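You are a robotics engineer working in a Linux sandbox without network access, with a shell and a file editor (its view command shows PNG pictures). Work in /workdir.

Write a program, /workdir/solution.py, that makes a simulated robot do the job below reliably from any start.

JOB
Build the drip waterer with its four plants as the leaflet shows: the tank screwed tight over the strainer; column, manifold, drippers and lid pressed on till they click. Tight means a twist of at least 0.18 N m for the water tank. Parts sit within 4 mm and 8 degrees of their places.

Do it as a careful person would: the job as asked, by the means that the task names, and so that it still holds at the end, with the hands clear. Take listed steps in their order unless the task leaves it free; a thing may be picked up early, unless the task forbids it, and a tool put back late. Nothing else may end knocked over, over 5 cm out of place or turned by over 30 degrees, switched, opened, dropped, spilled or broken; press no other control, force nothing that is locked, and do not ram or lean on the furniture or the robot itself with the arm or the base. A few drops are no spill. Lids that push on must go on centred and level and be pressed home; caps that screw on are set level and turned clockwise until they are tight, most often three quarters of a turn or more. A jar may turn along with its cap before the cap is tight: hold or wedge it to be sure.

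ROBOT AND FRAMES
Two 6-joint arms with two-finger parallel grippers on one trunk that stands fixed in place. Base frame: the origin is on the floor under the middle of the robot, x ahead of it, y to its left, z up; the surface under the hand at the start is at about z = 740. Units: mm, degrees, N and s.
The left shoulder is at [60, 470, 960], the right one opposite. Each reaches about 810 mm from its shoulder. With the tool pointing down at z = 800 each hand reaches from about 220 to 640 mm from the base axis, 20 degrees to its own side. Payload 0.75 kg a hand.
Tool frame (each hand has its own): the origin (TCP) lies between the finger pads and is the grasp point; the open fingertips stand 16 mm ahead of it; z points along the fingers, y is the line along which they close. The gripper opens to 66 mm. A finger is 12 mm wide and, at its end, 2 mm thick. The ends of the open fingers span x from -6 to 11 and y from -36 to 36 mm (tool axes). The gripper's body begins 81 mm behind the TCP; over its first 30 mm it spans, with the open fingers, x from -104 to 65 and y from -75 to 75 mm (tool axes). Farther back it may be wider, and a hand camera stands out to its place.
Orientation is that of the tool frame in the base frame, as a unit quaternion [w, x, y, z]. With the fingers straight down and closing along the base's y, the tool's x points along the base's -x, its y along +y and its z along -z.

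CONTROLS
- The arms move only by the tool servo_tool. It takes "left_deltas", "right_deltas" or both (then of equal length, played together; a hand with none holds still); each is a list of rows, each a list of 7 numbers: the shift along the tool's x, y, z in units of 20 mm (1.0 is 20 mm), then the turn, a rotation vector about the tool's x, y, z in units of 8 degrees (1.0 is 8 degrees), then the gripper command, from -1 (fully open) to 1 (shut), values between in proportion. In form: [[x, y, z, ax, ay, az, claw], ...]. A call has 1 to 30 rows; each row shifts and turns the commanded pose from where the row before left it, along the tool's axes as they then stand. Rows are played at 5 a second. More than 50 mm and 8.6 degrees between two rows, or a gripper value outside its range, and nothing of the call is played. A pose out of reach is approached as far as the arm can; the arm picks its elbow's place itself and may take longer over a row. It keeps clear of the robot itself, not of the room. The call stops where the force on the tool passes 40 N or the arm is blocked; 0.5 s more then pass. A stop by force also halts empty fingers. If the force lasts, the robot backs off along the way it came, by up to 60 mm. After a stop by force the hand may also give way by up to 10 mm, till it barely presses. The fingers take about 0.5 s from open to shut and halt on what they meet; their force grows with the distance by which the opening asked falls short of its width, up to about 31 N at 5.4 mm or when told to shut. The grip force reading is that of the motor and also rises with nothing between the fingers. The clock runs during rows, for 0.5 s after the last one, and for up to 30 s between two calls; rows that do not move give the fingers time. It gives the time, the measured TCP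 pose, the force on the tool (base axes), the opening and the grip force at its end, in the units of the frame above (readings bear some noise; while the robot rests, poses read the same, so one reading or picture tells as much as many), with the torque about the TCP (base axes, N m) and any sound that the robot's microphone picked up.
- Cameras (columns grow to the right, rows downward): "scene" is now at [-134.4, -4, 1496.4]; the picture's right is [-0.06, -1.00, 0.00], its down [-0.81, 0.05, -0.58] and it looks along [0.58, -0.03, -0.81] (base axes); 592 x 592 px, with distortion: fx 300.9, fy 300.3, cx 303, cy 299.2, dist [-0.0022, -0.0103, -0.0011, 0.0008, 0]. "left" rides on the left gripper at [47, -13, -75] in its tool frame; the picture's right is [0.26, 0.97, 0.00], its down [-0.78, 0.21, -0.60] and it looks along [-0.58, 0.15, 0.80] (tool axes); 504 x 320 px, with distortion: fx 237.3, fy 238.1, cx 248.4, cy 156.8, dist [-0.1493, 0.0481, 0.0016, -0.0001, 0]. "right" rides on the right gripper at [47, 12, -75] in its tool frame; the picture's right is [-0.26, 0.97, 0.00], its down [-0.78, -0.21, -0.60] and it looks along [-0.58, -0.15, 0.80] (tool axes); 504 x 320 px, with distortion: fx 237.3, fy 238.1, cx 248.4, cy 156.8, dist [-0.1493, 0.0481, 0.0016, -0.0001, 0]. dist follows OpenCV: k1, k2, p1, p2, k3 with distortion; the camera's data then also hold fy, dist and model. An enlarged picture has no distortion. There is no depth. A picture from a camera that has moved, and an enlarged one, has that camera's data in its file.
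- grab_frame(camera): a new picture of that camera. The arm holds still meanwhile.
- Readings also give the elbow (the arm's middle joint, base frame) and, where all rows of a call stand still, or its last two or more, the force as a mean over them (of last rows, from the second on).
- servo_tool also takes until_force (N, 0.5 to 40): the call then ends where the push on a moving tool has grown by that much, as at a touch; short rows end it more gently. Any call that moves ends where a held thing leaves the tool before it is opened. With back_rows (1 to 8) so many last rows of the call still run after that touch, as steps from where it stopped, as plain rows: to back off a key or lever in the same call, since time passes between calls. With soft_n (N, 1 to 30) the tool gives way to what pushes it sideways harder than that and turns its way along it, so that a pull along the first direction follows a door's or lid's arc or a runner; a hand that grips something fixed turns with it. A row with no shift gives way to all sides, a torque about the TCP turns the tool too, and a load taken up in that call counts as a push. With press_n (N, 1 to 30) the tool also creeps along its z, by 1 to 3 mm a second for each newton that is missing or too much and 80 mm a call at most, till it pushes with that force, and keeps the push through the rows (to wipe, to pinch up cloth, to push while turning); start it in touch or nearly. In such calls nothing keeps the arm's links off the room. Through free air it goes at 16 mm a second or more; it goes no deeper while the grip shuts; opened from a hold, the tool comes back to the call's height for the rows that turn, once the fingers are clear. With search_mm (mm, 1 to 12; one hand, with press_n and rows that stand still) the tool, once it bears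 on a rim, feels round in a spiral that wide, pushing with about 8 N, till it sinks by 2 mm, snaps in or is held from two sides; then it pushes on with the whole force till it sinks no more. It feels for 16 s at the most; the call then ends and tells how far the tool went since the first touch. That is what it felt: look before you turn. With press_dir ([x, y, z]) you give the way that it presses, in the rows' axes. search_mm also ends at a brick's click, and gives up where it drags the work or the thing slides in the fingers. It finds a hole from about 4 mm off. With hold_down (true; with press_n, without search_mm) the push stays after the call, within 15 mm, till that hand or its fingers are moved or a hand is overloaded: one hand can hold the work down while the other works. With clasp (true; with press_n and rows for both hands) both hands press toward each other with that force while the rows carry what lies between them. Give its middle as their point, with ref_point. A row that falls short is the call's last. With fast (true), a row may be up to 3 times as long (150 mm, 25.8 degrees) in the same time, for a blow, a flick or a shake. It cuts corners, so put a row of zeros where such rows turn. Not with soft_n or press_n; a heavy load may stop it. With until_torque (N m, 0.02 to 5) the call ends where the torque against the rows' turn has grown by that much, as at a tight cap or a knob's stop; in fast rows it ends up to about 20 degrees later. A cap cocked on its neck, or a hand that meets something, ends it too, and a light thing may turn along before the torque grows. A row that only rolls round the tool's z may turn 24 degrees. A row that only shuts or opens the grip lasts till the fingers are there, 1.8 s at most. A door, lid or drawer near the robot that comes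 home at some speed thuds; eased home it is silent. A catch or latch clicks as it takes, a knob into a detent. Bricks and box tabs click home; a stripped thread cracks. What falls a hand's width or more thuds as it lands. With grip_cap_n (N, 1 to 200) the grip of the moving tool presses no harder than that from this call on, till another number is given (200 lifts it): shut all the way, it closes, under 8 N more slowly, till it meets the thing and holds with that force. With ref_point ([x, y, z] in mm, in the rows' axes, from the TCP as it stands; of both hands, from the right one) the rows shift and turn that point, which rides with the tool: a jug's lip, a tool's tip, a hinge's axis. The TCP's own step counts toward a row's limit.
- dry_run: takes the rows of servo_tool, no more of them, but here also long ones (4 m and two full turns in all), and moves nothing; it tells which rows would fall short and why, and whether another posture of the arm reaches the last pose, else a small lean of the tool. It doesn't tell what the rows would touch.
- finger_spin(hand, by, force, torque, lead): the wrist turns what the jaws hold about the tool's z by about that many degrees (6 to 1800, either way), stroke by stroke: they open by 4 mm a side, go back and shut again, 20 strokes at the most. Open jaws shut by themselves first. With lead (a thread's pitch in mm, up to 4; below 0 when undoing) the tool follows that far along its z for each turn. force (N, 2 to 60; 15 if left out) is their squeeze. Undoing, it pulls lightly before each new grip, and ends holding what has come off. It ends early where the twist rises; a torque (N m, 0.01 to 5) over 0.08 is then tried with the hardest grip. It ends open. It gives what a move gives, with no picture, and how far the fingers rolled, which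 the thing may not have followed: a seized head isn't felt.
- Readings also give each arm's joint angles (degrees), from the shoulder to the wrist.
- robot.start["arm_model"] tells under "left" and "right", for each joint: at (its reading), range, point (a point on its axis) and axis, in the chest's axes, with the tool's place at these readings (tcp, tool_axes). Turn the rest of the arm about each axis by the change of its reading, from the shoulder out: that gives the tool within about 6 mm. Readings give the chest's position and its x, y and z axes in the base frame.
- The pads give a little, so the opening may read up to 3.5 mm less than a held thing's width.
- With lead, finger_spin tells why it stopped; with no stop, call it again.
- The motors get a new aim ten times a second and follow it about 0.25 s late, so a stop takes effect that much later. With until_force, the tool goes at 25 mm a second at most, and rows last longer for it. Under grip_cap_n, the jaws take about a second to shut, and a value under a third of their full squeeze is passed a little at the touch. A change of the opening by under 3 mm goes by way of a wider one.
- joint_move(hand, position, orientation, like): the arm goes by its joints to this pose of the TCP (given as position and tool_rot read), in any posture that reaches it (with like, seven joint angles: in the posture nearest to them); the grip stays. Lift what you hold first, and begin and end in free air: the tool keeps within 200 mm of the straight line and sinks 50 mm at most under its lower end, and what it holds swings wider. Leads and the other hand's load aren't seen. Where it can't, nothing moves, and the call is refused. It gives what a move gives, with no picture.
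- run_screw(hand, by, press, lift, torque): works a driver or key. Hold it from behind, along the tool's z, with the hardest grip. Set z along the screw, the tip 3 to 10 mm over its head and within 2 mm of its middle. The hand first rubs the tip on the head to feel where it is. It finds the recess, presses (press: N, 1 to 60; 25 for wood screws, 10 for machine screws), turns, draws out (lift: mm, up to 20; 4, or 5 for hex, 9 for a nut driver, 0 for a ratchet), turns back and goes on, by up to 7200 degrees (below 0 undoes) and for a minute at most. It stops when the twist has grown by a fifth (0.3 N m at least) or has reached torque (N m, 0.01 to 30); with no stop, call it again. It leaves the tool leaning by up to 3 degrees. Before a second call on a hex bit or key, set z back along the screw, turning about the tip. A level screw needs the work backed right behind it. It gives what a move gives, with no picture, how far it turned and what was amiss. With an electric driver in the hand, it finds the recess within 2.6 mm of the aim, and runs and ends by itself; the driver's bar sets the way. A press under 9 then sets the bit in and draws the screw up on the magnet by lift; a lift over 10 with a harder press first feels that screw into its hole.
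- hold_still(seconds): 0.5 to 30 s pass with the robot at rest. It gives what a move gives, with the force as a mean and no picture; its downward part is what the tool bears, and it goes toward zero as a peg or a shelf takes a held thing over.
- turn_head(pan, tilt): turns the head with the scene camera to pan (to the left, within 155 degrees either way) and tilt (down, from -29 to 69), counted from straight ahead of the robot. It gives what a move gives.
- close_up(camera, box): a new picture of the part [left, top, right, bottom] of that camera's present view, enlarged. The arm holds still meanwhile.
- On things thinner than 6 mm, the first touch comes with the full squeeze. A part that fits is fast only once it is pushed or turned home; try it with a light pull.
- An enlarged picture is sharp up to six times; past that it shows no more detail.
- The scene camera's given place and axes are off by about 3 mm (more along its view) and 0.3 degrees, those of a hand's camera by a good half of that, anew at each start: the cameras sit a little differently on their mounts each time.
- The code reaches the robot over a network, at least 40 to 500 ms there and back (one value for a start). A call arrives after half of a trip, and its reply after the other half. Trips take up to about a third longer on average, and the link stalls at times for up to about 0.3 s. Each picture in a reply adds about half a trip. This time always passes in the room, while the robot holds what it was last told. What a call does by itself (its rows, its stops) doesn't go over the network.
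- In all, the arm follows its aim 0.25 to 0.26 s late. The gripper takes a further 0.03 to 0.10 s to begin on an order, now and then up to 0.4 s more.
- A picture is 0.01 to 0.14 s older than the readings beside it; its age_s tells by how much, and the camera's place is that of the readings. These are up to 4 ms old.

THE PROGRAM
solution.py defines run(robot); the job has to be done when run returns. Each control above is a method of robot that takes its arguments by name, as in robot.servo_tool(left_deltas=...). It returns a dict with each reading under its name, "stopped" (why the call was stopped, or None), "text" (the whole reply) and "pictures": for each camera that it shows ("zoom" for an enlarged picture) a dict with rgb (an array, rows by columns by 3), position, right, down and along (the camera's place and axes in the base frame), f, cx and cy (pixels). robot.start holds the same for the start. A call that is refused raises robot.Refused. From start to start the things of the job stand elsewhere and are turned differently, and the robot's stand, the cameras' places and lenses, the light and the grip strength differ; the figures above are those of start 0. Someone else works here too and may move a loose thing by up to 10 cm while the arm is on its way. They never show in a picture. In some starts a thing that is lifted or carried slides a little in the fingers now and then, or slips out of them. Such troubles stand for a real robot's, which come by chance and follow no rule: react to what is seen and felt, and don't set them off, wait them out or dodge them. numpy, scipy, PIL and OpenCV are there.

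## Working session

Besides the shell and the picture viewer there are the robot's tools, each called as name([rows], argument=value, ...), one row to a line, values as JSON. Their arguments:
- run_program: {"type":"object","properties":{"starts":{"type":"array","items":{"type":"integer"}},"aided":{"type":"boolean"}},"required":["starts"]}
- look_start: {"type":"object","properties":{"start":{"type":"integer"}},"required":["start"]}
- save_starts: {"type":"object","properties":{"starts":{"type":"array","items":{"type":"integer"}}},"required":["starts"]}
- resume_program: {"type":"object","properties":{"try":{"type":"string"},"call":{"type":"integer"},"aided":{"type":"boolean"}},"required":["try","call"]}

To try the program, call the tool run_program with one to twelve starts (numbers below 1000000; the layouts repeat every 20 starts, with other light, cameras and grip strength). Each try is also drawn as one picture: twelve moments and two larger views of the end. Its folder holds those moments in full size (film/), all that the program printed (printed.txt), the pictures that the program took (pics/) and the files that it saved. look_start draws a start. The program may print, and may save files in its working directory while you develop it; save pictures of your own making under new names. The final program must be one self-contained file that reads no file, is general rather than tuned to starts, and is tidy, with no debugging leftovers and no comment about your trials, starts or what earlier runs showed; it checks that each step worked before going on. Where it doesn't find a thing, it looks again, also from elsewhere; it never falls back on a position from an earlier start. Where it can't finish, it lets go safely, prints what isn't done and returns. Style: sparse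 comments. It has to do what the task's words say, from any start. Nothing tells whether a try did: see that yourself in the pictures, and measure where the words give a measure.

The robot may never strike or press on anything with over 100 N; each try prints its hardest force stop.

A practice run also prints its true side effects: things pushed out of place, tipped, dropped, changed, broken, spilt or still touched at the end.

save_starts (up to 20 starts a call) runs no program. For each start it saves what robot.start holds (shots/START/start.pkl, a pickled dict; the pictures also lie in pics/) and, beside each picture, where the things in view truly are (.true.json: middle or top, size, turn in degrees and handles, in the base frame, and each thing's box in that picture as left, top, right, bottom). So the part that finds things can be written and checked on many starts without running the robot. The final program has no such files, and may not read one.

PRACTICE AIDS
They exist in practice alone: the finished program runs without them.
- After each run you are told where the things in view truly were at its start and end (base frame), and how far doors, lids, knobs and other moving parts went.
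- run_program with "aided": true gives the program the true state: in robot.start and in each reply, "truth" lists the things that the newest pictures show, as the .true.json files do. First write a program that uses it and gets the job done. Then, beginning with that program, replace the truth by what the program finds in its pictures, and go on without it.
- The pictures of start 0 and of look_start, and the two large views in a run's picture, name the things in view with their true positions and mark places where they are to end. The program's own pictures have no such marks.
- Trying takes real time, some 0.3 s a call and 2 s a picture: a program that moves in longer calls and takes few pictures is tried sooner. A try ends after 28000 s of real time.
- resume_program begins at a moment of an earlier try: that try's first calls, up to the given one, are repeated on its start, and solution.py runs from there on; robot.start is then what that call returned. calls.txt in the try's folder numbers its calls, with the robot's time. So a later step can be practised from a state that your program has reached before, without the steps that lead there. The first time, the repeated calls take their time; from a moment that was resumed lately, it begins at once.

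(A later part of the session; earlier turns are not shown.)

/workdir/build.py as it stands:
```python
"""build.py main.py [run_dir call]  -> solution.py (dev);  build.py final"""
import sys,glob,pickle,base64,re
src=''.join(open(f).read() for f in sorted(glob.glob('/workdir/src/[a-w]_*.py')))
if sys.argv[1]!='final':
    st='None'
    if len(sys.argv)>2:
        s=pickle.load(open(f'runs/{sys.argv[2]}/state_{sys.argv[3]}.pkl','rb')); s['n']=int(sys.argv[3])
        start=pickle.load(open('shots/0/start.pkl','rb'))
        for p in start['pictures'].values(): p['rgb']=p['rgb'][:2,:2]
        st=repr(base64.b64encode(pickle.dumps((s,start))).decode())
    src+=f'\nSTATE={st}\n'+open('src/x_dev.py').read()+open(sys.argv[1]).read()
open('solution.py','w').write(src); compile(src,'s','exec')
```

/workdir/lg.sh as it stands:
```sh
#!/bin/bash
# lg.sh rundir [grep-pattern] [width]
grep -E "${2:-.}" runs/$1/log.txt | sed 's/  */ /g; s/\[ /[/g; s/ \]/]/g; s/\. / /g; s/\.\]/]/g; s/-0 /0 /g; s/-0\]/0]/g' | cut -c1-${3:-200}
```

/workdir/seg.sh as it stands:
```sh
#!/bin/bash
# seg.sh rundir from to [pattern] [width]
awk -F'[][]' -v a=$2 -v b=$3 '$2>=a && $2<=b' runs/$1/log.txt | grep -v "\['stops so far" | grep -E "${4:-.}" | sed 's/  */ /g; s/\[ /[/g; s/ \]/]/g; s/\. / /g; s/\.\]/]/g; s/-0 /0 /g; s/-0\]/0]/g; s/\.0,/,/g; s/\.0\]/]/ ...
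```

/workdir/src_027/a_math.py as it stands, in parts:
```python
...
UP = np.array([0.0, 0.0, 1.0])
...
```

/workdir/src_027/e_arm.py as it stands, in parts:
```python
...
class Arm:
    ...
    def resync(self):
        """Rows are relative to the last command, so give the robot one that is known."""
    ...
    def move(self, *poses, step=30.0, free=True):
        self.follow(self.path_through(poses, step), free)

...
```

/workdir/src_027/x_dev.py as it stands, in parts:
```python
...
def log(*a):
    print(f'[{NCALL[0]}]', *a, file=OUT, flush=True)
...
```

run_program(starts=[20,21,22,23,24,26], aided=true)

```text
start 20: the program ran to its end; ended at 1931 s after 937 calls; force stops 0; side effects: none; picture: runs/028_start20/film.png
truly, at the start (base frame, mm): potted jade plant middle [479.0, 347.0, 783.0], turned -89.0 degrees; potted jade plant middle [480.0, 267.0, 783.0], turned -89.0 degrees; potted jade plant middle [579.0, 348.0, 783.0], turned -89.0 degrees; potted jade plant middle [580.0, 268.0, 783.0], turned -89.0 degrees; yellow strainer middle [411.0, -424.0, 778.0], turned -84.0 degrees; square column middle [531.0, 192.0, 797.0], turned -89.0 degrees; cross manifold middle [559.0, -348.0, 768.0], turned -84.0 degrees; red dripper middle [390.0, -225.0, 772.0], turned -84.0 degrees; red dripper middle [395.0, -275.0, 772.0], turned -84.0 degrees; red dripper middle [400.0, -324.0, 772.0], turned -84.0 degrees; red dripper middle [405.0, -374.0, 772.0], turned -84.0 degrees; water tank middle [599.0, -203.0, 789.0], turned -84.0 degrees; tank lid middle [479.0, -216.0, 763.0], turned -84.0 degrees; waterer base middle [525.0, -15.0, 757.0], turned -90.0 degrees; waterer pot board middle [530.0, 267.0, 754.0], turned -89.0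 degrees; waterer parts board middle [510.0, -313.0, 758.0], turned -84.0 degrees
truly, at the end (base frame, mm): potted jade plant middle [524.0, -84.0, 786.0], turned -29.0 degrees; potted jade plant middle [595.0, -15.0, 786.0], turned 175.0 degrees; potted jade plant middle [456.0, -15.0, 786.0], turned -64.0 degrees; potted jade plant middle [525.0, 55.0, 786.0], turned -49.0 degrees; yellow strainer middle [307.0, 100.0, 751.0], turned -2.0 degrees; square column middle [525.0, -14.0, 802.0], turned 180.0 degrees; cross manifold middle [525.0, -14.0, 855.0], turned 0.0 degrees; red dripper middle [455.0, -14.0, 858.0], turned -29.0 degrees; red dripper middle [336.0, -174.0, 748.0], turned 56.0 degrees; red dripper middle [525.0, 56.0, 858.0], turned -14.0 degrees; water tank middle [525.0, -14.0, 903.0], turned -37.0 degrees; tank lid middle [525.0, -14.0, 949.0], turned -114.0 degrees; waterer parts board middle [510.0, -312.0, 758.0], turned -84.0 degrees; waterer pot board middle [530.0, 267.0, 754.0], turned -89.0 degrees
Stopped the dripper could not be fitted

start 21: the program ran to its end; ended at 1567 s after 800 calls; force stops 0; side effects: none; picture: runs/028_start21/film.png
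truly, at the start (base frame, mm): potted jade plant middle [488.0, 349.0, 783.0], turned -93.0 degrees; potted jade plant middle [483.0, 270.0, 783.0], turned -93.0 degrees; potted jade plant middle [588.0, 344.0, 783.0], turned -93.0 degrees; potted jade plant middle [583.0, 264.0, 783.0], turned -93.0 degrees; yellow strainer middle [416.0, -451.0, 778.0], turned -90.0 degrees; square column middle [529.0, 192.0, 797.0], turned -93.0 degrees; cross manifold middle [571.0, -391.0, 768.0], turned -90.0 degrees; red dripper middle [416.0, -251.0, 772.0], turned -90.0 degrees; red dripper middle [416.0, -301.0, 772.0], turned -90.0 degrees; red dripper middle [416.0, -351.0, 772.0], turned -90.0 degrees; red dripper middle [416.0, -401.0, 772.0], turned -90.0 degrees; water tank middle [626.0, -251.0, 789.0], turned -90.0 degrees; tank lid middle [506.0, -251.0, 763.0], turned -90.0 degrees; waterer base middle [525.0, -15.0, 757.0], turned -90.0 degrees; waterer pot board middle [533.0, 267.0, 754.0], turned -93.0 degrees; waterer parts board middle [526.0, -351.0, 758.0], turned -90.0 degrees
truly, at the end (base frame, mm): potted jade plant middle [525.0, -86.0, 786.0], turned 107.0 degrees; potted jade plant middle [595.0, -14.0, 786.0], turned -88.0 degrees; potted jade plant middle [456.0, -16.0, 786.0], turned -69.0 degrees; potted jade plant middle [525.0, 56.0, 786.0], turned -54.0 degrees; yellow strainer middle [525.0, -15.0, 875.0], turned -11.0 degrees; square column middle [525.0, -15.0, 802.0], turned 179.0 degrees; cross manifold middle [525.0, -15.0, 855.0], turned 0.0 degrees; red dripper middle [455.0, -15.0, 858.0], turned -120.0 degrees; red dripper middle [525.0, -85.0, 858.0], turned -118.0 degrees; red dripper middle [525.0, 55.0, 858.0], turned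 -10.0 degrees; water tank middle [525.0, -15.0, 903.0], turned -94.0 degrees; tank lid middle [525.0, -15.0, 949.0], turned -120.0 degrees; waterer parts board middle [526.0, -351.0, 758.0], turned -90.0 degrees; waterer pot board middle [533.0, 267.0, 754.0], turned -93.0 degrees

start 22: the program ran to its end; ended at 1653 s after 887 calls; force stops 0; side effects: none; picture: runs/028_start22/film.png
truly, at the start (base frame, mm): potted jade plant middle [475.0, 350.0, 783.0], turned -90.0 degrees; potted jade plant middle [475.0, 270.0, 783.0], turned -90.0 degrees; potted jade plant middle [575.0, 350.0, 783.0], turned -90.0 degrees; potted jade plant middle [575.0, 270.0, 783.0], turned -90.0 degrees; yellow strainer middle [380.0, -435.0, 778.0], turned -97.0 degrees; square column middle [525.0, 195.0, 797.0], turned -90.0 degrees; cross manifold middle [541.0, -394.0, 768.0], turned -97.0 degrees; red dripper middle [404.0, -236.0, 772.0], turned -97.0 degrees; red dripper middle [398.0, -286.0, 772.0], turned -97.0 degrees; red dripper middle [392.0, -335.0, 772.0], turned -97.0 degrees; red dripper middle [386.0, -385.0, 772.0], turned -97.0 degrees; water tank middle [613.0, -262.0, 789.0], turned -97.0 degrees; tank lid middle [494.0, -247.0, 763.0], turned -97.0 degrees; waterer parts board middle [501.0, -349.0, 758.0], turned -97.0 degrees; waterer base middle [525.0, -15.0, 757.0], turned -90.0 degrees
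truly, at the end (base frame, mm): potted jade plant middle [524.0, -85.0, 786.0], turned -34.0 degrees; potted jade plant middle [454.0, -15.0, 786.0], turned 170.0 degrees; potted jade plant middle [525.0, 55.0, 786.0], turned -50.0 degrees; yellow strainer middle [523.0, -13.0, 875.0], turned -111.0 degrees; square column middle [524.0, -14.0, 802.0], turned -180.0 degrees; cross manifold middle [524.0, -14.0, 855.0], turned 0.0 degrees; red dripper middle [454.0, -14.0, 858.0], turned -36.0 degrees; red dripper middle [524.0, -84.0, 858.0], turned -136.0 degrees; red dripper middle [524.0, 56.0, 858.0], turned -148.0 degrees; water tank middle [524.0, -14.0, 903.0], turned -48.0 degrees; tank lid middle [524.0, -14.0, 949.0], turned -64.0 degrees; waterer parts board middle [501.0, -349.0, 758.0], turned -97.0 degrees; waterer pot board middle [525.0, 270.0, 754.0], turned -90.0 degrees

start 23: the program ran to its end; ended at 1689 s after 949 calls; force stops 0; side effects: none; picture: runs/028_start23/film.png
truly, at the start (base frame, mm): potted jade plant middle [461.0, 346.0, 783.0], turned -87.0 degrees; potted jade plant middle [465.0, 266.0, 783.0], turned -87.0 degrees; potted jade plant middle [561.0, 351.0, 783.0], turned -87.0 degrees; potted jade plant middle [565.0, 271.0, 783.0], turned -87.0 degrees; yellow strainer middle [426.0, -454.0, 778.0], turned -87.0 degrees; square column middle [519.0, 194.0, 797.0], turned -87.0 degrees; cross manifold middle [578.0, -388.0, 768.0], turned -87.0 degrees; red dripper middle [417.0, -255.0, 772.0], turned -87.0 degrees; red dripper middle [420.0, -305.0, 772.0], turned -87.0 degrees; red dripper middle [422.0, -354.0, 772.0], turned -87.0 degrees; red dripper middle [424.0, -404.0, 772.0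], turned -87.0 degrees; water tank middle [627.0, -245.0, 789.0], turned -87.0 degrees; tank lid middle [507.0, -251.0, 763.0], turned -87.0 degrees; waterer parts board middle [532.0, -350.0, 758.0], turned -87.0 degrees; waterer base middle [525.0, -15.0, 757.0], turned -90.0 degrees; waterer pot board middle [515.0, 269.0, 754.0], turned -87.0 degrees
truly, at the end (base frame, mm): potted jade plant middle [525.0, -85.0, 786.0], turned -33.0 degrees; potted jade plant middle [597.0, -15.0, 786.0], turned -60.0 degrees; potted jade plant middle [455.0, -14.0, 786.0], turned -112.0 degrees; potted jade plant middle [526.0, 56.0, 786.0], turned -84.0 degrees; yellow strainer middle [525.0, -14.0, 875.0], turned -110.0 degrees; square column middle [525.0, -14.0, 802.0], turned 179.0 degrees; cross manifold middle [525.0, -14.0, 855.0], turned -1.0 degrees; red dripper middle [455.0, -14.0, 858.0], turned -115.0 degrees; red dripper middle [524.0, -84.0, 858.0], turned -106.0 degrees; red dripper middle [526.0, 56.0, 858.0], turned -14.0 degrees; water tank middle [525.0, -14.0, 903.0], turned -97.0 degrees; tank lid middle [525.0, -14.0, 949.0], turned -14.0 degrees; waterer parts board middle [532.0, -349.0, 758.0], turned -88.0 degrees; waterer pot board middle [515.0, 269.0, 754.0], turned -87.0 degrees

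start 24: the program ran to its end; ended at 1765 s after 932 calls; force stops 0; side effects: none; picture: runs/028_start24/film.png
truly, at the start (base frame, mm): potted jade plant middle [467.0, 352.0, 783.0], turned -89.0 degrees; potted jade plant middle [468.0, 272.0, 783.0], turned -89.0 degrees; potted jade plant middle [567.0, 353.0, 783.0], turned -89.0 degrees; potted jade plant middle [568.0, 273.0, 783.0], turned -89.0 degrees; yellow strainer middle [403.0, -422.0, 778.0], turned -90.0 degrees; square column middle [519.0, 197.0, 797.0], turned -89.0 degrees; cross manifold middle [558.0, -362.0, 768.0], turned -90.0 degrees; red dripper middle [403.0, -222.0, 772.0], turned -90.0 degrees; red dripper middle [403.0, -272.0, 772.0], turned -90.0 degrees; red dripper middle [403.0, -322.0, 772.0], turned -90.0 degrees; red dripper middle [403.0, -372.0, 772.0], turned -90.0 degrees; water tank middle [613.0, -222.0, 789.0], turned -90.0 degrees; tank lid middle [493.0, -222.0, 763.0], turned -90.0 degrees; waterer parts board middle [513.0, -322.0, 758.0], turned -90.0 degrees; waterer base middle [525.0, -15.0, 757.0], turned -90.0 degrees; waterer pot board middle [518.0, 272.0, 754.0], turned -89.0 degrees
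truly, at the end (base frame, mm): potted jade plant middle [525.0, -82.0, 786.0], turned -32.0 degrees; potted jade plant middle [597.0, -15.0, 786.0], turned 175.0 degrees; potted jade plant middle [457.0, -15.0, 786.0], turned -62.0 degrees; potted jade plant middle [526.0, 56.0, 786.0], turned -120.0 degrees; yellow strainer middle [525.0, -14.0, 875.0], turned -95.0 degrees; square column middle [525.0, -14.0, 802.0], turned 180.0 degrees; cross manifold middle [525.0, -14.0, 855.0], turned 0.0 degrees; red dripper middle [455.0, -14.0, 858.0], turned -110.0 degrees; red dripper middle [524.0, -84.0, 858.0], turned -130.0 degrees; red dripper middle [526.0, 56.0, 858.0], turned -130.0 degrees; water tank middle [525.0, -14.0, 903.0], turned -57.0 degrees; tank lid middle [525.0, -14.0, 949.0], turned -120.0 degrees; waterer parts board middle [514.0, -322.0, 758.0], turned -90.0 degrees; waterer pot board middle [518.0, 272.0, 754.0], turned -89.0 degrees

start 26: the program ran to its end; ended at 1622 s after 856 calls; force stops 0; side effects: none; picture: runs/028_start26/film.png
truly, at the start (base frame, mm): potted jade plant middle [437.0, 353.0, 783.0], turned -92.0 degrees; potted jade plant middle [434.0, 274.0, 783.0], turned -92.0 degrees; potted jade plant middle [537.0, 350.0, 783.0], turned -92.0 degrees; potted jade plant middle [534.0, 270.0, 783.0], turned -92.0 degrees; yellow strainer middle [421.0, -420.0, 778.0], turned -89.0 degrees; square column middle [482.0, 197.0, 797.0], turned -92.0 degrees; cross manifold middle [576.0, -358.0, 768.0], turned -89.0 degrees; red dripper middle [419.0, -220.0, 772.0], turned -89.0 degrees; red dripper middle [419.0, -270.0, 772.0], turned -89.0 degrees; red dripper middle [420.0, -320.0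, 772.0], turned -89.0 degrees; red dripper middle [421.0, -370.0, 772.0], turned -89.0 degrees; water tank middle [629.0, -217.0, 789.0], turned -89.0 degrees; tank lid middle [509.0, -218.0, 763.0], turned -89.0 degrees; waterer parts board middle [530.0, -318.0, 758.0], turned -89.0 degrees; waterer base middle [525.0, -15.0, 757.0], turned -90.0 degrees; waterer pot board middle [484.0, 272.0, 754.0], turned -92.0 degrees
truly, at the end (base frame, mm): potted jade plant middle [523.0, -83.0, 786.0], turned -20.0 degrees; potted jade plant middle [594.0, -14.0, 786.0], turned -72.0 degrees; potted jade plant middle [455.0, -15.0, 786.0], turned -142.0 degrees; potted jade plant middle [524.0, 55.0, 786.0], turned -121.0 degrees; yellow strainer middle [524.0, -14.0, 875.0], turned -83.0 degrees; square column middle [524.0, -14.0, 802.0], turned -180.0 degrees; cross manifold middle [524.0, -14.0, 855.0], turned -90.0 degrees; red dripper middle [454.0, -14.0, 858.0], turned -128.0 degrees; red dripper middle [524.0, -84.0, 858.0], turned -39.0 degrees; red dripper middle [524.0, 56.0, 858.0], turned -19.0 degrees; water tank middle [524.0, -14.0, 902.0], turned -49.0 degrees; tank lid middle [524.0, -14.0, 949.0], turned -127.0 degrees; waterer parts board middle [530.0, -318.0, 758.0], turned -89.0 degrees; waterer pot board middle [484.0, 272.0, 754.0], turned -92.0 degrees
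```

```bash
cd /workdir; for d in runs/028_start*; do r=$(basename $d); echo "== $r"; ./lg.sh $r 'pop|TROUBLE|END|crack|Error|SEEK|ASIDE' 100 | sed 's/\[(.*//; s/the [a-z]* arm was stopped: //' | grep -v 'on purpose'; done
```

```text
== 028_start20
[243] SEEK found manifold mid [560.5 -345.2 767.2] tilt 0 dir 53 16.6s 
[399] SEEK found dripper mid [341 -170.4 748.4] tilt 90 dir 146 5.6s 
[405] TROUBLE dripper: out of reach
[416] TROUBLE dripper: out of reach
[427] TROUBLE dripper: out of reach
[438] TROUBLE dripper: out of reach
[449] TROUBLE dripper: out of reach
[460] TROUBLE dripper: out of reach
[464] TROUBLE Stopped the dripper could not be fitted
[487] SEEK found dripper mid [395.3 -219.7 772.3] tilt 1 dir -110 5.7s 
[656] TROUBLE tank: the tank does not sit straight
[670] TROUBLE tank: the tank is not at the fingers
[682] SEEK found tank mid [527.6 -16.7 913.6] tilt 6 dir -88 14.4s 
[937] END wall 1822 cpu 227 t 1930.8
== 028_start21
[93] SEEK found pot mid [498.7 125.3 762.8] tilt 80 dir 137 31.7s 
[266] SEEK found manifold mid [570.8 -394.3 767.4] tilt 0 dir 49 16.7s 
[416] SEEK found dripper mid [415.1 -304.4 773] tilt 4 dir 163 5.3s 
[800] END wall 1574 cpu 220 t 1567.3
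== 028_start22
[57] SEEK found column mid [523 201.7 796.7] tilt 0 dir -9 29.4s 
[254] SEEK found manifold mid [508.2 -262.4 769.5] tilt 11 dir 14 16.5s 
[259] SEEK found lid mid [473.2 -224 762.2] tilt 0 dir 80 7.2s 
[367] SEEK found dripper mid [393.3 -329.1 773.1] tilt 3 dir 163 5.9s 
[512] SEEK found strainer mid [381.7 -429.5 778.9] tilt 1 dir 81 5.8s 
[579] SEEK found tank mid [604.5 -219.3 789.1] tilt 0 dir 72 9.3s 
[846] SEEK found lid mid [490.4 -160.3 753.3] tilt 0 dir -159 5.4s 
[887] END wall 1666 cpu 258 t 1653.3
== 028_start23
[142] SEEK found pot mid [467.6 265.4 783.9] tilt 1 dir -148 30.8s 
[238] TROUBLE pot: the pot is not seen in the fingers
[365] SEEK found dripper mid [421.5 -357.8 772.7] tilt 1 dir 168 6.0s 
[424] SEEK found dripper mid [420.2 -308.9 771.9] tilt 0 dir -147 5.5s 
[491] SEEK found dripper mid [418.5 -258 773] tilt 4 dir 167 5.8s 
[564] SEEK found strainer mid [433.9 -415.9 796.2] tilt 2 dir 121 4.9s 
[626] SEEK found tank mid [629 -245.1 789.6] tilt 0 dir 80 10.2s 
[911] SEEK found lid mid [510.9 -256.9 762.3] tilt 0 dir 134 6.5s 
[949] END wall 1725 cpu 266 t 1689.5
== 028_start24
[79] TROUBLE pot: the pot or a part beside it is not where it was
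[89] SEEK found pot mid [520.6 314.4 783] tilt 0 dir -94 32.8s 
[121] TROUBLE pot: the pot is not seen in the fingers
[122] ASIDE pot left w46 c0.5 [526 -83 836] head -20 lean 61 q [59 63 49 -69 35 86] cost 2.6 -> [523
[140] SEEK found pot mid [500.6 320.3 783.3] tilt 0 dir 99 32.6s 
[349] SEEK found dripper mid [403.9 -370.4 771.9] tilt 1 dir -151 5.8s 
[529] SEEK found strainer mid [404.8 -420.9 778.6] tilt 1 dir 90 5.3s 
[592] SEEK found tank mid [568.1 -155.3 767.1] tilt 90 dir 164 8.5s 
[610] TROUBLE tank: the right arm cannot reach [562 -154 1018]
[618] TROUBLE tank: the right arm cannot reach [562 -153 1018]
[619] ASIDE tank right w53 c0.4 [562 -153 832] head 69 lean 10 q [30 53 50 6 70 46] cost 2.8 -> [561
[634] TROUBLE tank: the right arm cannot reach [553 -189 995]
[642] SEEK found tank mid [562.4 -136 767.3] tilt 90 dir -169 10.3s 
[895] SEEK found lid mid [491 -220 762.3] tilt 0 dir 145 6.7s 
[932] END wall 1812 cpu 299 t 1765.0
== 028_start26
[295] SEEK found dripper mid [422.2 -370.5 772.1] tilt 2 dir -162 6.2s 
[461] SEEK found dripper mid [420.4 -220.1 772] tilt 1 dir -141 5.0s 
[527] SEEK found strainer mid [507 -290.3 760] tilt 73 dir -21 5.7s 
[815] SEEK found lid mid [470.6 -155.1 753.8] tilt 1 dir 102 6.2s 
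[856] END wall 1594 cpu 195 t 1622.2
```

```bash
cd /workdir && n=$(./lg.sh 028_start20 'CHECKPOINT strainer' | sed 's/^\[\([0-9]*\).*/\1/'); ./seg.sh 028_start20 $n 700 'INSPECT|ALIGN|LOWER|!!|TROUBLE|WILL|CHECK|press|GRASP|EXAM' 170
```

```text
[528] CHECKPOINT strainer
[540] GRASP strainer [-112.6 -409.6 -97.7][0 0.2 -91.1] inhand [0 0 0][0 0 0] crown [-0.4 0.3 0][0 0 0.1] t 1146.2
[545] INSPECT strainer [0.7 -2.7 34.5][0.1 0 -0.2] inhand [0.2 -0.1 -0.8][-0.1 -0.1 0.1] crown [-0.4 0.2 0][0 0 0.1] t 1156.8
[553] INSPECT strainer [1.2 0.9 23.7][0 -0.2 -0.5] inhand [0.5 0.1 -1.2][-0.2 0.2 0.2] crown [-0.3 0.3 0][0 0 0.2] t 1170.2
[557] ALIGN strainer [-0.3 0.6 24.5][0.4 -0.1 -0.6] inhand [0.5 0.1 -1.2][-0.2 0.2 0.2] crown [-0.3 0.3 0][0 0 0.2] t 1178.4
[558] press 0.0 z 907.3 err [-0.5 0.6 1.5] [0.2 0.1 -0.3] F [-12 -11 1] -0.08 gap 10.9
[559] press 0.0 z 904.3 err [-0.3 0.4 1] [0.2 0.1 -0.1] F [2 3 6] 0.08 gap 10.9
[560] press 0.0 z 900.8 err [0.1 -0.1 0.5] [0.1 0.1 -0.2] F [2 2 6] 0.09 gap 10.9
[561] press 0 z 896.9 err [0.4 -0.1 0.2] [0.2 0.1 -0.3] F [1 1 5] 0.07 gap 10.9
[562] press 0 z 894.0 err [0.3 0 1] [0.1 0.1 -0.4] F [1 0 6] 0.09 gap 10.9
[563] press 0.0 z 891.2 err [-0.4 0 1.2] [0.2 0.1 -0.3] F [2 2 6] 0.1 gap 10.9
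[564] press 0.0 z 890.2 err [0.3 0.9 3] [0.5 -0.2 -0.2] F [1 1 7] 0.1 gap 10.9
[565] press 2.5 z 884.8 err [-0.1 -0.1 -1.3] [0.1 0 -0.2] F [-10 -10 4] -0.04 gap 10.9
[566] press 1.3 z 884.9 err [0.1 0.2 1] [0.1 0 -0.1] F [-14 -11 4] -0.04 gap 10.9
[567] press 3.8 z 884.8 err [0.4 0.4 0.9] [0.1 -0.2 -0.2] F [3 2 10] 0.04 gap 10.9
[567] LOWER strainer [0.5 0.4 -0.4][0.1 -0.2 -0.2] inhand [0.5 0.1 -1.2][-0.2 0.2 0.2] crown [-0.3 0.3 0][0 0 0.2] t 1194.8
[568] press 1.5 z 885.2 err [0.4 0.3 0.4] [0.2 -0.1 -0.1] F [8 6 3] 0.12 gap 10.9
[573] INSPECT strainer [0.6 0.3 0.2][-0.3 -0.3 0] inhand crown [-0.4 0.2 0][0 0 0.1] t 1200.6
[574] CHECKPOINT tank
[584] GRASP tank [77.2 -187.4 -110.9][0.3 -0.4 -39.8] inhand [0 0 0][0 0 0] crown [-0.4 0.2 0][0 0 0.1] t 1225.3
[584] WILLDROP tank ['right_deltas', 9]
[585] !! servo_tool 1229.4 []
[586] TROUBLE tank: the right arm was stopped: dropped on purpose
[587] CHECKPOINT trouble
[598] INSPECT tank [11.1 -14.7 46.7][-4.1 1.3 -0.2] inhand [6.4 -0.4 0][0.3 4.1 -0.3] crown [-0.6 0.3 0][0 0 0.1] t 1253.7
[601] INSPECT tank [6.9 -21 24.4][-8 3.8 -0.3] inhand [27.9 -2.2 11][1.3 8.8 -1.4] crown [-0.6 0.4 0][0 0 0.1] t 1253.7
[604] !! servo_tool 1265.6 ['heard: thud']
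[609] INSPECT tank [-7.1 -6.8 36.4][-5.9 5.1 -0.2] inhand [32.9 -3.8 2.5][2.3 16.2 -2.3] crown [-0.5 0.3 0][0 0 0.2] t 1270.6
[617] INSPECT tank [-1.2 -4.2 35][-2.3 1.4 -1.5] inhand [32.9 -3.7 2.6][2.3 16.2 -2.3] crown [-0.5 0.3 0][0 0 0.3] t 1282.8
[625] INSPECT tank [-2.1 -2.9 34.7][-2.3 1.3 -1.4] inhand [32.9 -3.7 2.6][2.3 16.1 -2.3] crown [-0.5 0.3 0][0 0 0.3] t 1294.4
[633] INSPECT tank [-2 -3.6 35.2][-2.3 1.2 -1.6] inhand [32.8 -3.6 2.6][2.3 16 -2.3] crown [-0.5 0.3 0][0 0 0.3] t 1306.0
[644] ALIGN tank [-1.4 -3.4 35.2][-2.2 1.3 -1.5] inhand [32.8 -3.6 2.6][2.3 16 -2.3] crown [-0.5 0.3 0][0 0 0.3] t 1325.9
[645] press 0.0 z 971.8 err [-0.2 -0.1 0] [0.1 0.1 0.1] F [1 1 4] -0.14 gap 52.4
[646] press 0 z 966.4 err [-0.2 -0.9 -1.5] [0 0.2 -0.1] F [-4 -8 3] 0.14 gap 52.4
[647] press 0 z 961.4 err [0.5 -0.8 -1.2] [-0.4 0.1 0] F [0 0 4] -0.14 gap 52.4
[648] press 0 z 957.9 err [0.4 0.1 0.2] [0.1 0.3 0] F [-1 0 4] -0.03 gap 52.4
[649] press 0 z 954.2 err [-0.7 1.3 -0.1] [-0.1 -0.1 0.1] F [1 0 3] 0.24 gap 52.4
[650] press 0 z 953.9 err [-0.4 1.4 3.4] [0.5 0 0] F [0 0 4] 0.23 gap 52.4
[651] press 2.5 z 953.5 err [0.3 2 3.3] [0.4 -0.1 0] F [-7 -9 6] 0.06 gap 52.2
[651] LOWER tank [1.2 -2.9 13][-3.3 -0.7 -3.9] inhand [32.8 -3.6 2.6][2.3 16 -2.3] crown [-0.5 0.3 0][0 0 0.3] t 1339.2
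[652] press 1.5 z 953.6 err [-0.1 0.1 0] [-0.2 0.2 0.1] F [-3 -6 -1] 0.3 gap 52.2
[656] INSPECT tank [-0.7 -2.5 11.3][6.3 0.4 0] inhand crown [-0.5 0.3 0][0 0 0.3] t 1345.5
[656] TROUBLE tank: the tank does not sit straight
[657] CHECKPOINT trouble
[670] TROUBLE tank: the tank is not at the fingers
[671] CHECKPOINT trouble
[680] EXAMINE False scene [770 -35 776] tank mid [559 -31 933.4] tilt 135 dir 180 2.8s
[682] EXAMINE True scene [665 -28 789] tank mid [527.6 -16.7 913.6] tilt 6 dir -88 4.9s
[695] GRASP tank [-0.4 -3 9.6][6.2 -0.1 -0.1] inhand [0 0 0][0 0 0] crown [-0.5 0.3 0][0 0 0.3] t 1462.0
[696] press 0.0 z 922.8 err [1.4 -2.1 4.7] [0.6 -0.4 -0.2] F [-13 -15 4] 0.03 gap 51.9
[697] press 2.5 z 922.8 err [1.9 -0.5 4.1] [0.3 -0.2 -0.4] F [-7 -9 9] 0.0 gap 51.9
[697] LOWER tank [2.1 -0.3 10.3][0.3 -0.2 -0.4] inhand [0 0 0][0 0 0] crown [-0.5 0.3 0][0 0 0.3] t 1466.7
[698] press 1.5 z 923.0 err [0 -0.2 0.2] [0 0.1 -0.2] F [-8 -8 0] 0.05 gap 51.9
```

```bash
cd /workdir && ./seg.sh 028_start20 399 406 'PLAN|mv|!!' 420 | sed 's/\[(.*//'
```

```text
[401] mv r 18 [339.6 -469.9 1008.9] err [-0.4 0 -1.1][-0.1 0.1 0] q [-1 -16 117 0 78 -3] F [1 0 -2] gap 65.9
[402] PLAN dripper right w14.4 c0.9 [320 -156 755] head -34 lean 35 q [67 38 106 -44 53 -48] cost 0.6 -> [522 -80 882] head 10 lean 55 q [50 35 91 -79 32 102] cost 0.3 0.8s wall 819
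[404] !! servo_tool 845.1 ["right hand out of reach, approached as far as the arm can: row 2 (row 2: the arm would meet the robot's body; short by 20.0 mm and 1.0 degrees)"]
[405] mv r 32 [293.6 -138.2 818.2] err [-0.4 0.5 21.8][-0.2 0.1 0] q [71 30 104 -38 62 -53] F [-3 -4 -1] gap 28.0
```

```bash
cd /workdir && ./seg.sh 028_start23 228 250 'INSPECT|!!|TROUBLE|WILL|mv' 150 | head -12; ./seg.sh 028_start24 110 122 'INSPECT|!!|TROUBLE|WILL|mv' 150
cat > m12.py <<'EOF'
def main(job):
    for arm in job.arms:
        arm.move(arm.parked, free=False); arm.resync()
    for arm, ys in ((job.arms[1], (-150, -330, -620)), (job.arms[0], (30, 300))):
        for y in ys:
            for x in (170, 200, 220, 240, 260, 290, 320):
                back = arm.command[:3, :3].T
                rows = [[*map(float, back @ (np.array([x, y, 1000.]) - arm.command[:3, 3]) / 20), 0, 0, 0, 1]] + [[*map(float, back @ (-UP * 9) / 20), 0, 0, 0, 1]] * 27
                r = job.robot._r.dry_run(**{arm.side + '_deltas': rows}); log('DRY', x, y, r['text'][:260].replace('\n', ' '))
EOF
python build.py m12.py
```

```text
[230] mv r 23 [415.7 -43.8 860.8] err [-0.3 -2.8 -0.5][0 0.2 -0.1] q [53 30 92 -10 25 5] F [-5 -7 2] gap 66.0
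[231] mv l 13 [565.3 270.3 858] err [-1.5 0.4 -1.2][0 0.3 0] q [9 30 99 69 35 -95] F [-3 1 -6] gap 21.0
[232] mv l 17 [523.4 54.4 830.7] err [-0.3 -0.1 2.5][-0.2 -0.2 -0.2] q [33 43 81 58 28 -74] F [2 -2 1] gap 20.8
[235] INSPECT pot [1.6 0.6 37.6][4.3 -1.6 -0.3] inhand [-3.4 2 -3.7][-2.2 3.7 2.2] crown [0 0 0][0 0 0] t 463.4
[238] INSPECT pot [-1.1 3.9 16.9][4.1 -9.8 -0.6] inhand [13.8 1 7.8][-7.2 0 7.6] crown [0 0 0][0 0 0] t 463.4
[238] TROUBLE pot: the pot is not seen in the fingers
[240] mv r 23 [341.9 -470 1009.3] err [1.9 0 -0.7][0.2 -0.2 0.1] q [4 -13 114 -6 79 1] F [-3 -1 -5] gap 66.0
[245] mv r 21 [399.4 -51.9 866.4] err [-2.8 0.6 -4][-0.2 0.4 -0.2] q [54 27 96 -11 24 7] F [-5 -6 -1] gap 66.0
[246] mv l 13 [523.2 55.8 859] err [0.4 0.4 -1.3][0.1 -0.1 -0.2] q [33 40 81 53 30 -68] F [11 -5 -4] gap 20.8
[247] mv l 12 [533.5 55.3 842.6] err [-0.3 -1.4 0][0 -0.1 -0.1] q [33 43 79 56 30 -56] F [5 -3 -1] gap 20.8
[250] INSPECT pot [-1.1 -7.8 15.1][-9.8 9.5 0] inhand [7.8 -1.5 14.4][9.8 -2.4 -9.1] crown [0 0 0][0 0 0] t 489.7
[112] mv r 14 [360.4 -188.3 889.4] err [2.4 -1.3 0.7][0.2 -0.1 -0.3] q [45 4 128 -13 15 19] F [-3 -4 -2] gap 66.0
[113] mv l 14 [523.6 319.5 854.1] err [0.8 0.3 -0.6][0.2 0.1 0] q [-1 28 116 91 48 -137] F [2 -2 -5] gap 21.6
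[115] mv l 31 [525.7 -82.7 836] err [4.6 -0.3 9][-0.8 -0.5 0.2] q [59 63 49 -68 35 86] F [0 2 2] gap 21.4
[118] INSPECT pot [7.3 -2.8 42][-3.1 -0.9 0.3] inhand [-3.2 -1.9 -0.2][1 -1.2 -1.7] crown [0 0 0][0 0 0] t 265.9
[121] INSPECT pot [7.1 -2.4 41.9][-2.5 -0.9 0.3] inhand [-2.9 -1.2 -0.3][0.7 -1 -1.2] crown [0 0 0][0 0 0] t 265.9
[121] TROUBLE pot: the pot is not seen in the fingers
```

run_program(starts=[20], aided=true)

```text
start 20: the program ran to its end; ended at 23 s after 39 calls; force stops 0; side effects: none; picture: runs/029_start20/film.png
truly, at the start (base frame, mm): potted jade plant middle [479.0, 347.0, 783.0], turned -89.0 degrees; potted jade plant middle [480.0, 267.0, 783.0], turned -89.0 degrees; potted jade plant middle [579.0, 348.0, 783.0], turned -89.0 degrees; potted jade plant middle [580.0, 268.0, 783.0], turned -89.0 degrees; yellow strainer middle [411.0, -424.0, 778.0], turned -84.0 degrees; square column middle [531.0, 192.0, 797.0], turned -89.0 degrees; cross manifold middle [559.0, -348.0, 768.0], turned -84.0 degrees; red dripper middle [390.0, -225.0, 772.0], turned -84.0 degrees; red dripper middle [395.0, -275.0, 772.0], turned -84.0 degrees; red dripper middle [400.0, -324.0, 772.0], turned -84.0 degrees; red dripper middle [405.0, -374.0, 772.0], turned -84.0 degrees; water tank middle [599.0, -203.0, 789.0], turned -84.0 degrees; tank lid middle [479.0, -216.0, 763.0], turned -84.0 degrees; waterer base middle [525.0, -15.0, 757.0], turned -90.0 degrees; waterer pot board middle [530.0, 267.0, 754.0], turned -89.0 degrees; waterer parts board middle [510.0, -313.0, 758.0], turned -84.0 degrees
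truly, at the end (base frame, mm): potted jade plant middle [479.0, 347.0, 783.0], turned -89.0 degrees; potted jade plant middle [480.0, 267.0, 783.0], turned -89.0 degrees; potted jade plant middle [579.0, 348.0, 783.0], turned -89.0 degrees; potted jade plant middle [580.0, 268.0, 783.0], turned -89.0 degrees; yellow strainer middle [411.0, -424.0, 778.0], turned -84.0 degrees; square column middle [531.0, 192.0, 797.0], turned -89.0 degrees; cross manifold middle [559.0, -348.0, 768.0], turned -84.0 degrees; red dripper middle [390.0, -225.0, 772.0], turned -84.0 degrees; red dripper middle [395.0, -275.0, 772.0], turned -84.0 degrees; red dripper middle [400.0, -324.0, 772.0], turned -84.0 degrees; red dripper middle [405.0, -374.0, 772.0], turned -84.0 degrees; water tank middle [599.0, -203.0, 789.0], turned -84.0 degrees; tank lid middle [479.0, -216.0, 763.0], turned -84.0 degrees; waterer parts board middle [510.0, -313.0, 758.0], turned -84.0 degrees; waterer pot board middle [530.0, 267.0, 754.0], turned -89.0 degrees
```

```bash
cd /workdir && grep DRY runs/029_start20/log.txt | cut -c1-220
```

```text
[4] DRY 170 -150 right hand would fall short: row 18, 19, 20, 21, 22, 23, 24, 25, 26, 27, 28 (row 18: the arm would meet the robot's body; short by 6.0 mm and 0.0 degrees; no clear posture reaches the last pose from here
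[4] DRY 200 -150 right hand would fall short: row 24, 25, 26, 27, 28 (row 24: the arm would meet the robot's body; short by 4.0 mm and 0.0 degrees; no clear posture reaches the last pose from here; it does with the tool 
[4] DRY 220 -150 right hand would fall short: row 28 (row 28: the arm would meet the robot's body; short by 11.0 mm and 0.0 degrees; no clear posture reaches the last pose from here; it does with the tool turned by [0.0,
[4] DRY 240 -150 every row is in reach
[4] DRY 260 -150 every row is in reach
[4] DRY 290 -150 every row is in reach
[4] DRY 320 -150 every row is in reach
[4] DRY 170 -330 right hand would fall short: row 18, 19, 20, 21, 22, 23, 24, 25, 26, 27, 28 (row 18: the arm would meet the robot's body; short by 7.0 mm and 0.0 degrees; no clear posture reaches the last pose from here
[4] DRY 200 -330 right hand would fall short: row 24, 25, 26, 27, 28 (row 24: the arm would meet the robot's body; short by 4.0 mm and 0.0 degrees; no clear posture reaches the last pose from here; it does with the tool 
[4] DRY 220 -330 right hand would fall short: row 28 (row 28: the arm would meet the robot's body; short by 12.0 mm and 0.0 degrees; no clear posture reaches the last pose from here; it does with the tool turned by [0.0,
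[4] DRY 240 -330 every row is in reach
[4] DRY 260 -330 every row is in reach
[4] DRY 290 -330 every row is in reach
[4] DRY 320 -330 every row is in reach
[4] DRY 170 -620 right hand would fall short: row 18, 19, 20, 21, 22, 23, 24, 25, 26, 27, 28 (row 18: the arm would meet the robot's body; short by 6.0 mm and 0.0 degrees; no clear posture reaches the last pose from here
[4] DRY 200 -620 right hand would fall short: row 25, 26, 27, 28 (row 25: the arm would meet the robot's body; short by 11.0 mm and 0.0 degrees; no clear posture reaches the last pose from here; it does with the tool tur
[4] DRY 220 -620 right hand would fall short: row 28 (row 28: the arm would meet the robot's body; short by 9.0 mm and 0.0 degrees; no clear posture reaches the last pose from here; it does with the tool turned by [0.0, 
[4] DRY 240 -620 every row is in reach
[4] DRY 260 -620 every row is in reach
[4] DRY 290 -620 every row is in reach
[4] DRY 320 -620 every row is in reach
[4] DRY 170 30 left hand would fall short: row 18, 19, 20, 21, 22, 23, 24, 25, 26, 27, 28 (row 18: the arm would meet the robot's body; short by 7.0 mm and 0.0 degrees; no clear posture reaches the last pose from here)
[4] DRY 200 30 left hand would fall short: row 24, 25, 26, 27, 28 (row 24: the arm would meet the robot's body; short by 6.0 mm and 0.0 degrees; no clear posture reaches the last pose from here; it does with the tool tur
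[4] DRY 220 30 left hand would fall short: row 28 (row 28: the arm would meet the robot's body; short by 12.0 mm and 0.0 degrees; no clear posture reaches the last pose from here; it does with the tool turned by [0.0, 15
[4] DRY 240 30 left hand would fall short: row 28 (row 28: the arm would meet the robot's body; short by 5.0 mm and 0.0 degrees; no clear posture reaches the last pose from here; it does with the tool turned by [-11.0, 1
[4] DRY 260 30 every row is in reach
[4] DRY 290 30 every row is in reach
[4] DRY 320 30 every row is in reach
[4] DRY 170 300 left hand would fall short: row 18, 19, 20, 21, 22, 23, 24, 25, 26, 27, 28 (row 18: the arm would meet the robot's body; short by 7.0 mm and 0.0 degrees; no clear posture reaches the last pose from here)
[4] DRY 200 300 left hand would fall short: row 24, 25, 26, 27, 28 (row 24: the arm would meet the robot's body; short by 6.0 mm and 0.0 degrees; no clear posture reaches the last pose from here; it does with the tool tu
[4] DRY 220 300 left hand would fall short: row 28 (row 28: the arm would meet the robot's body; short by 11.0 mm and 0.0 degrees; no clear posture reaches the last pose from here; it does with the tool turned by [0.0, 1
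[4] DRY 240 300 left hand would fall short: row 28 (row 28: the arm would meet the robot's body; short by 4.0 mm and 0.0 degrees; no clear posture reaches the last pose from here; it does with the tool turned by [-11.0, 
[4] DRY 260 300 every row is in reach
[4] DRY 290 300 every row is in reach
[4] DRY 320 300 every row is in reach
```

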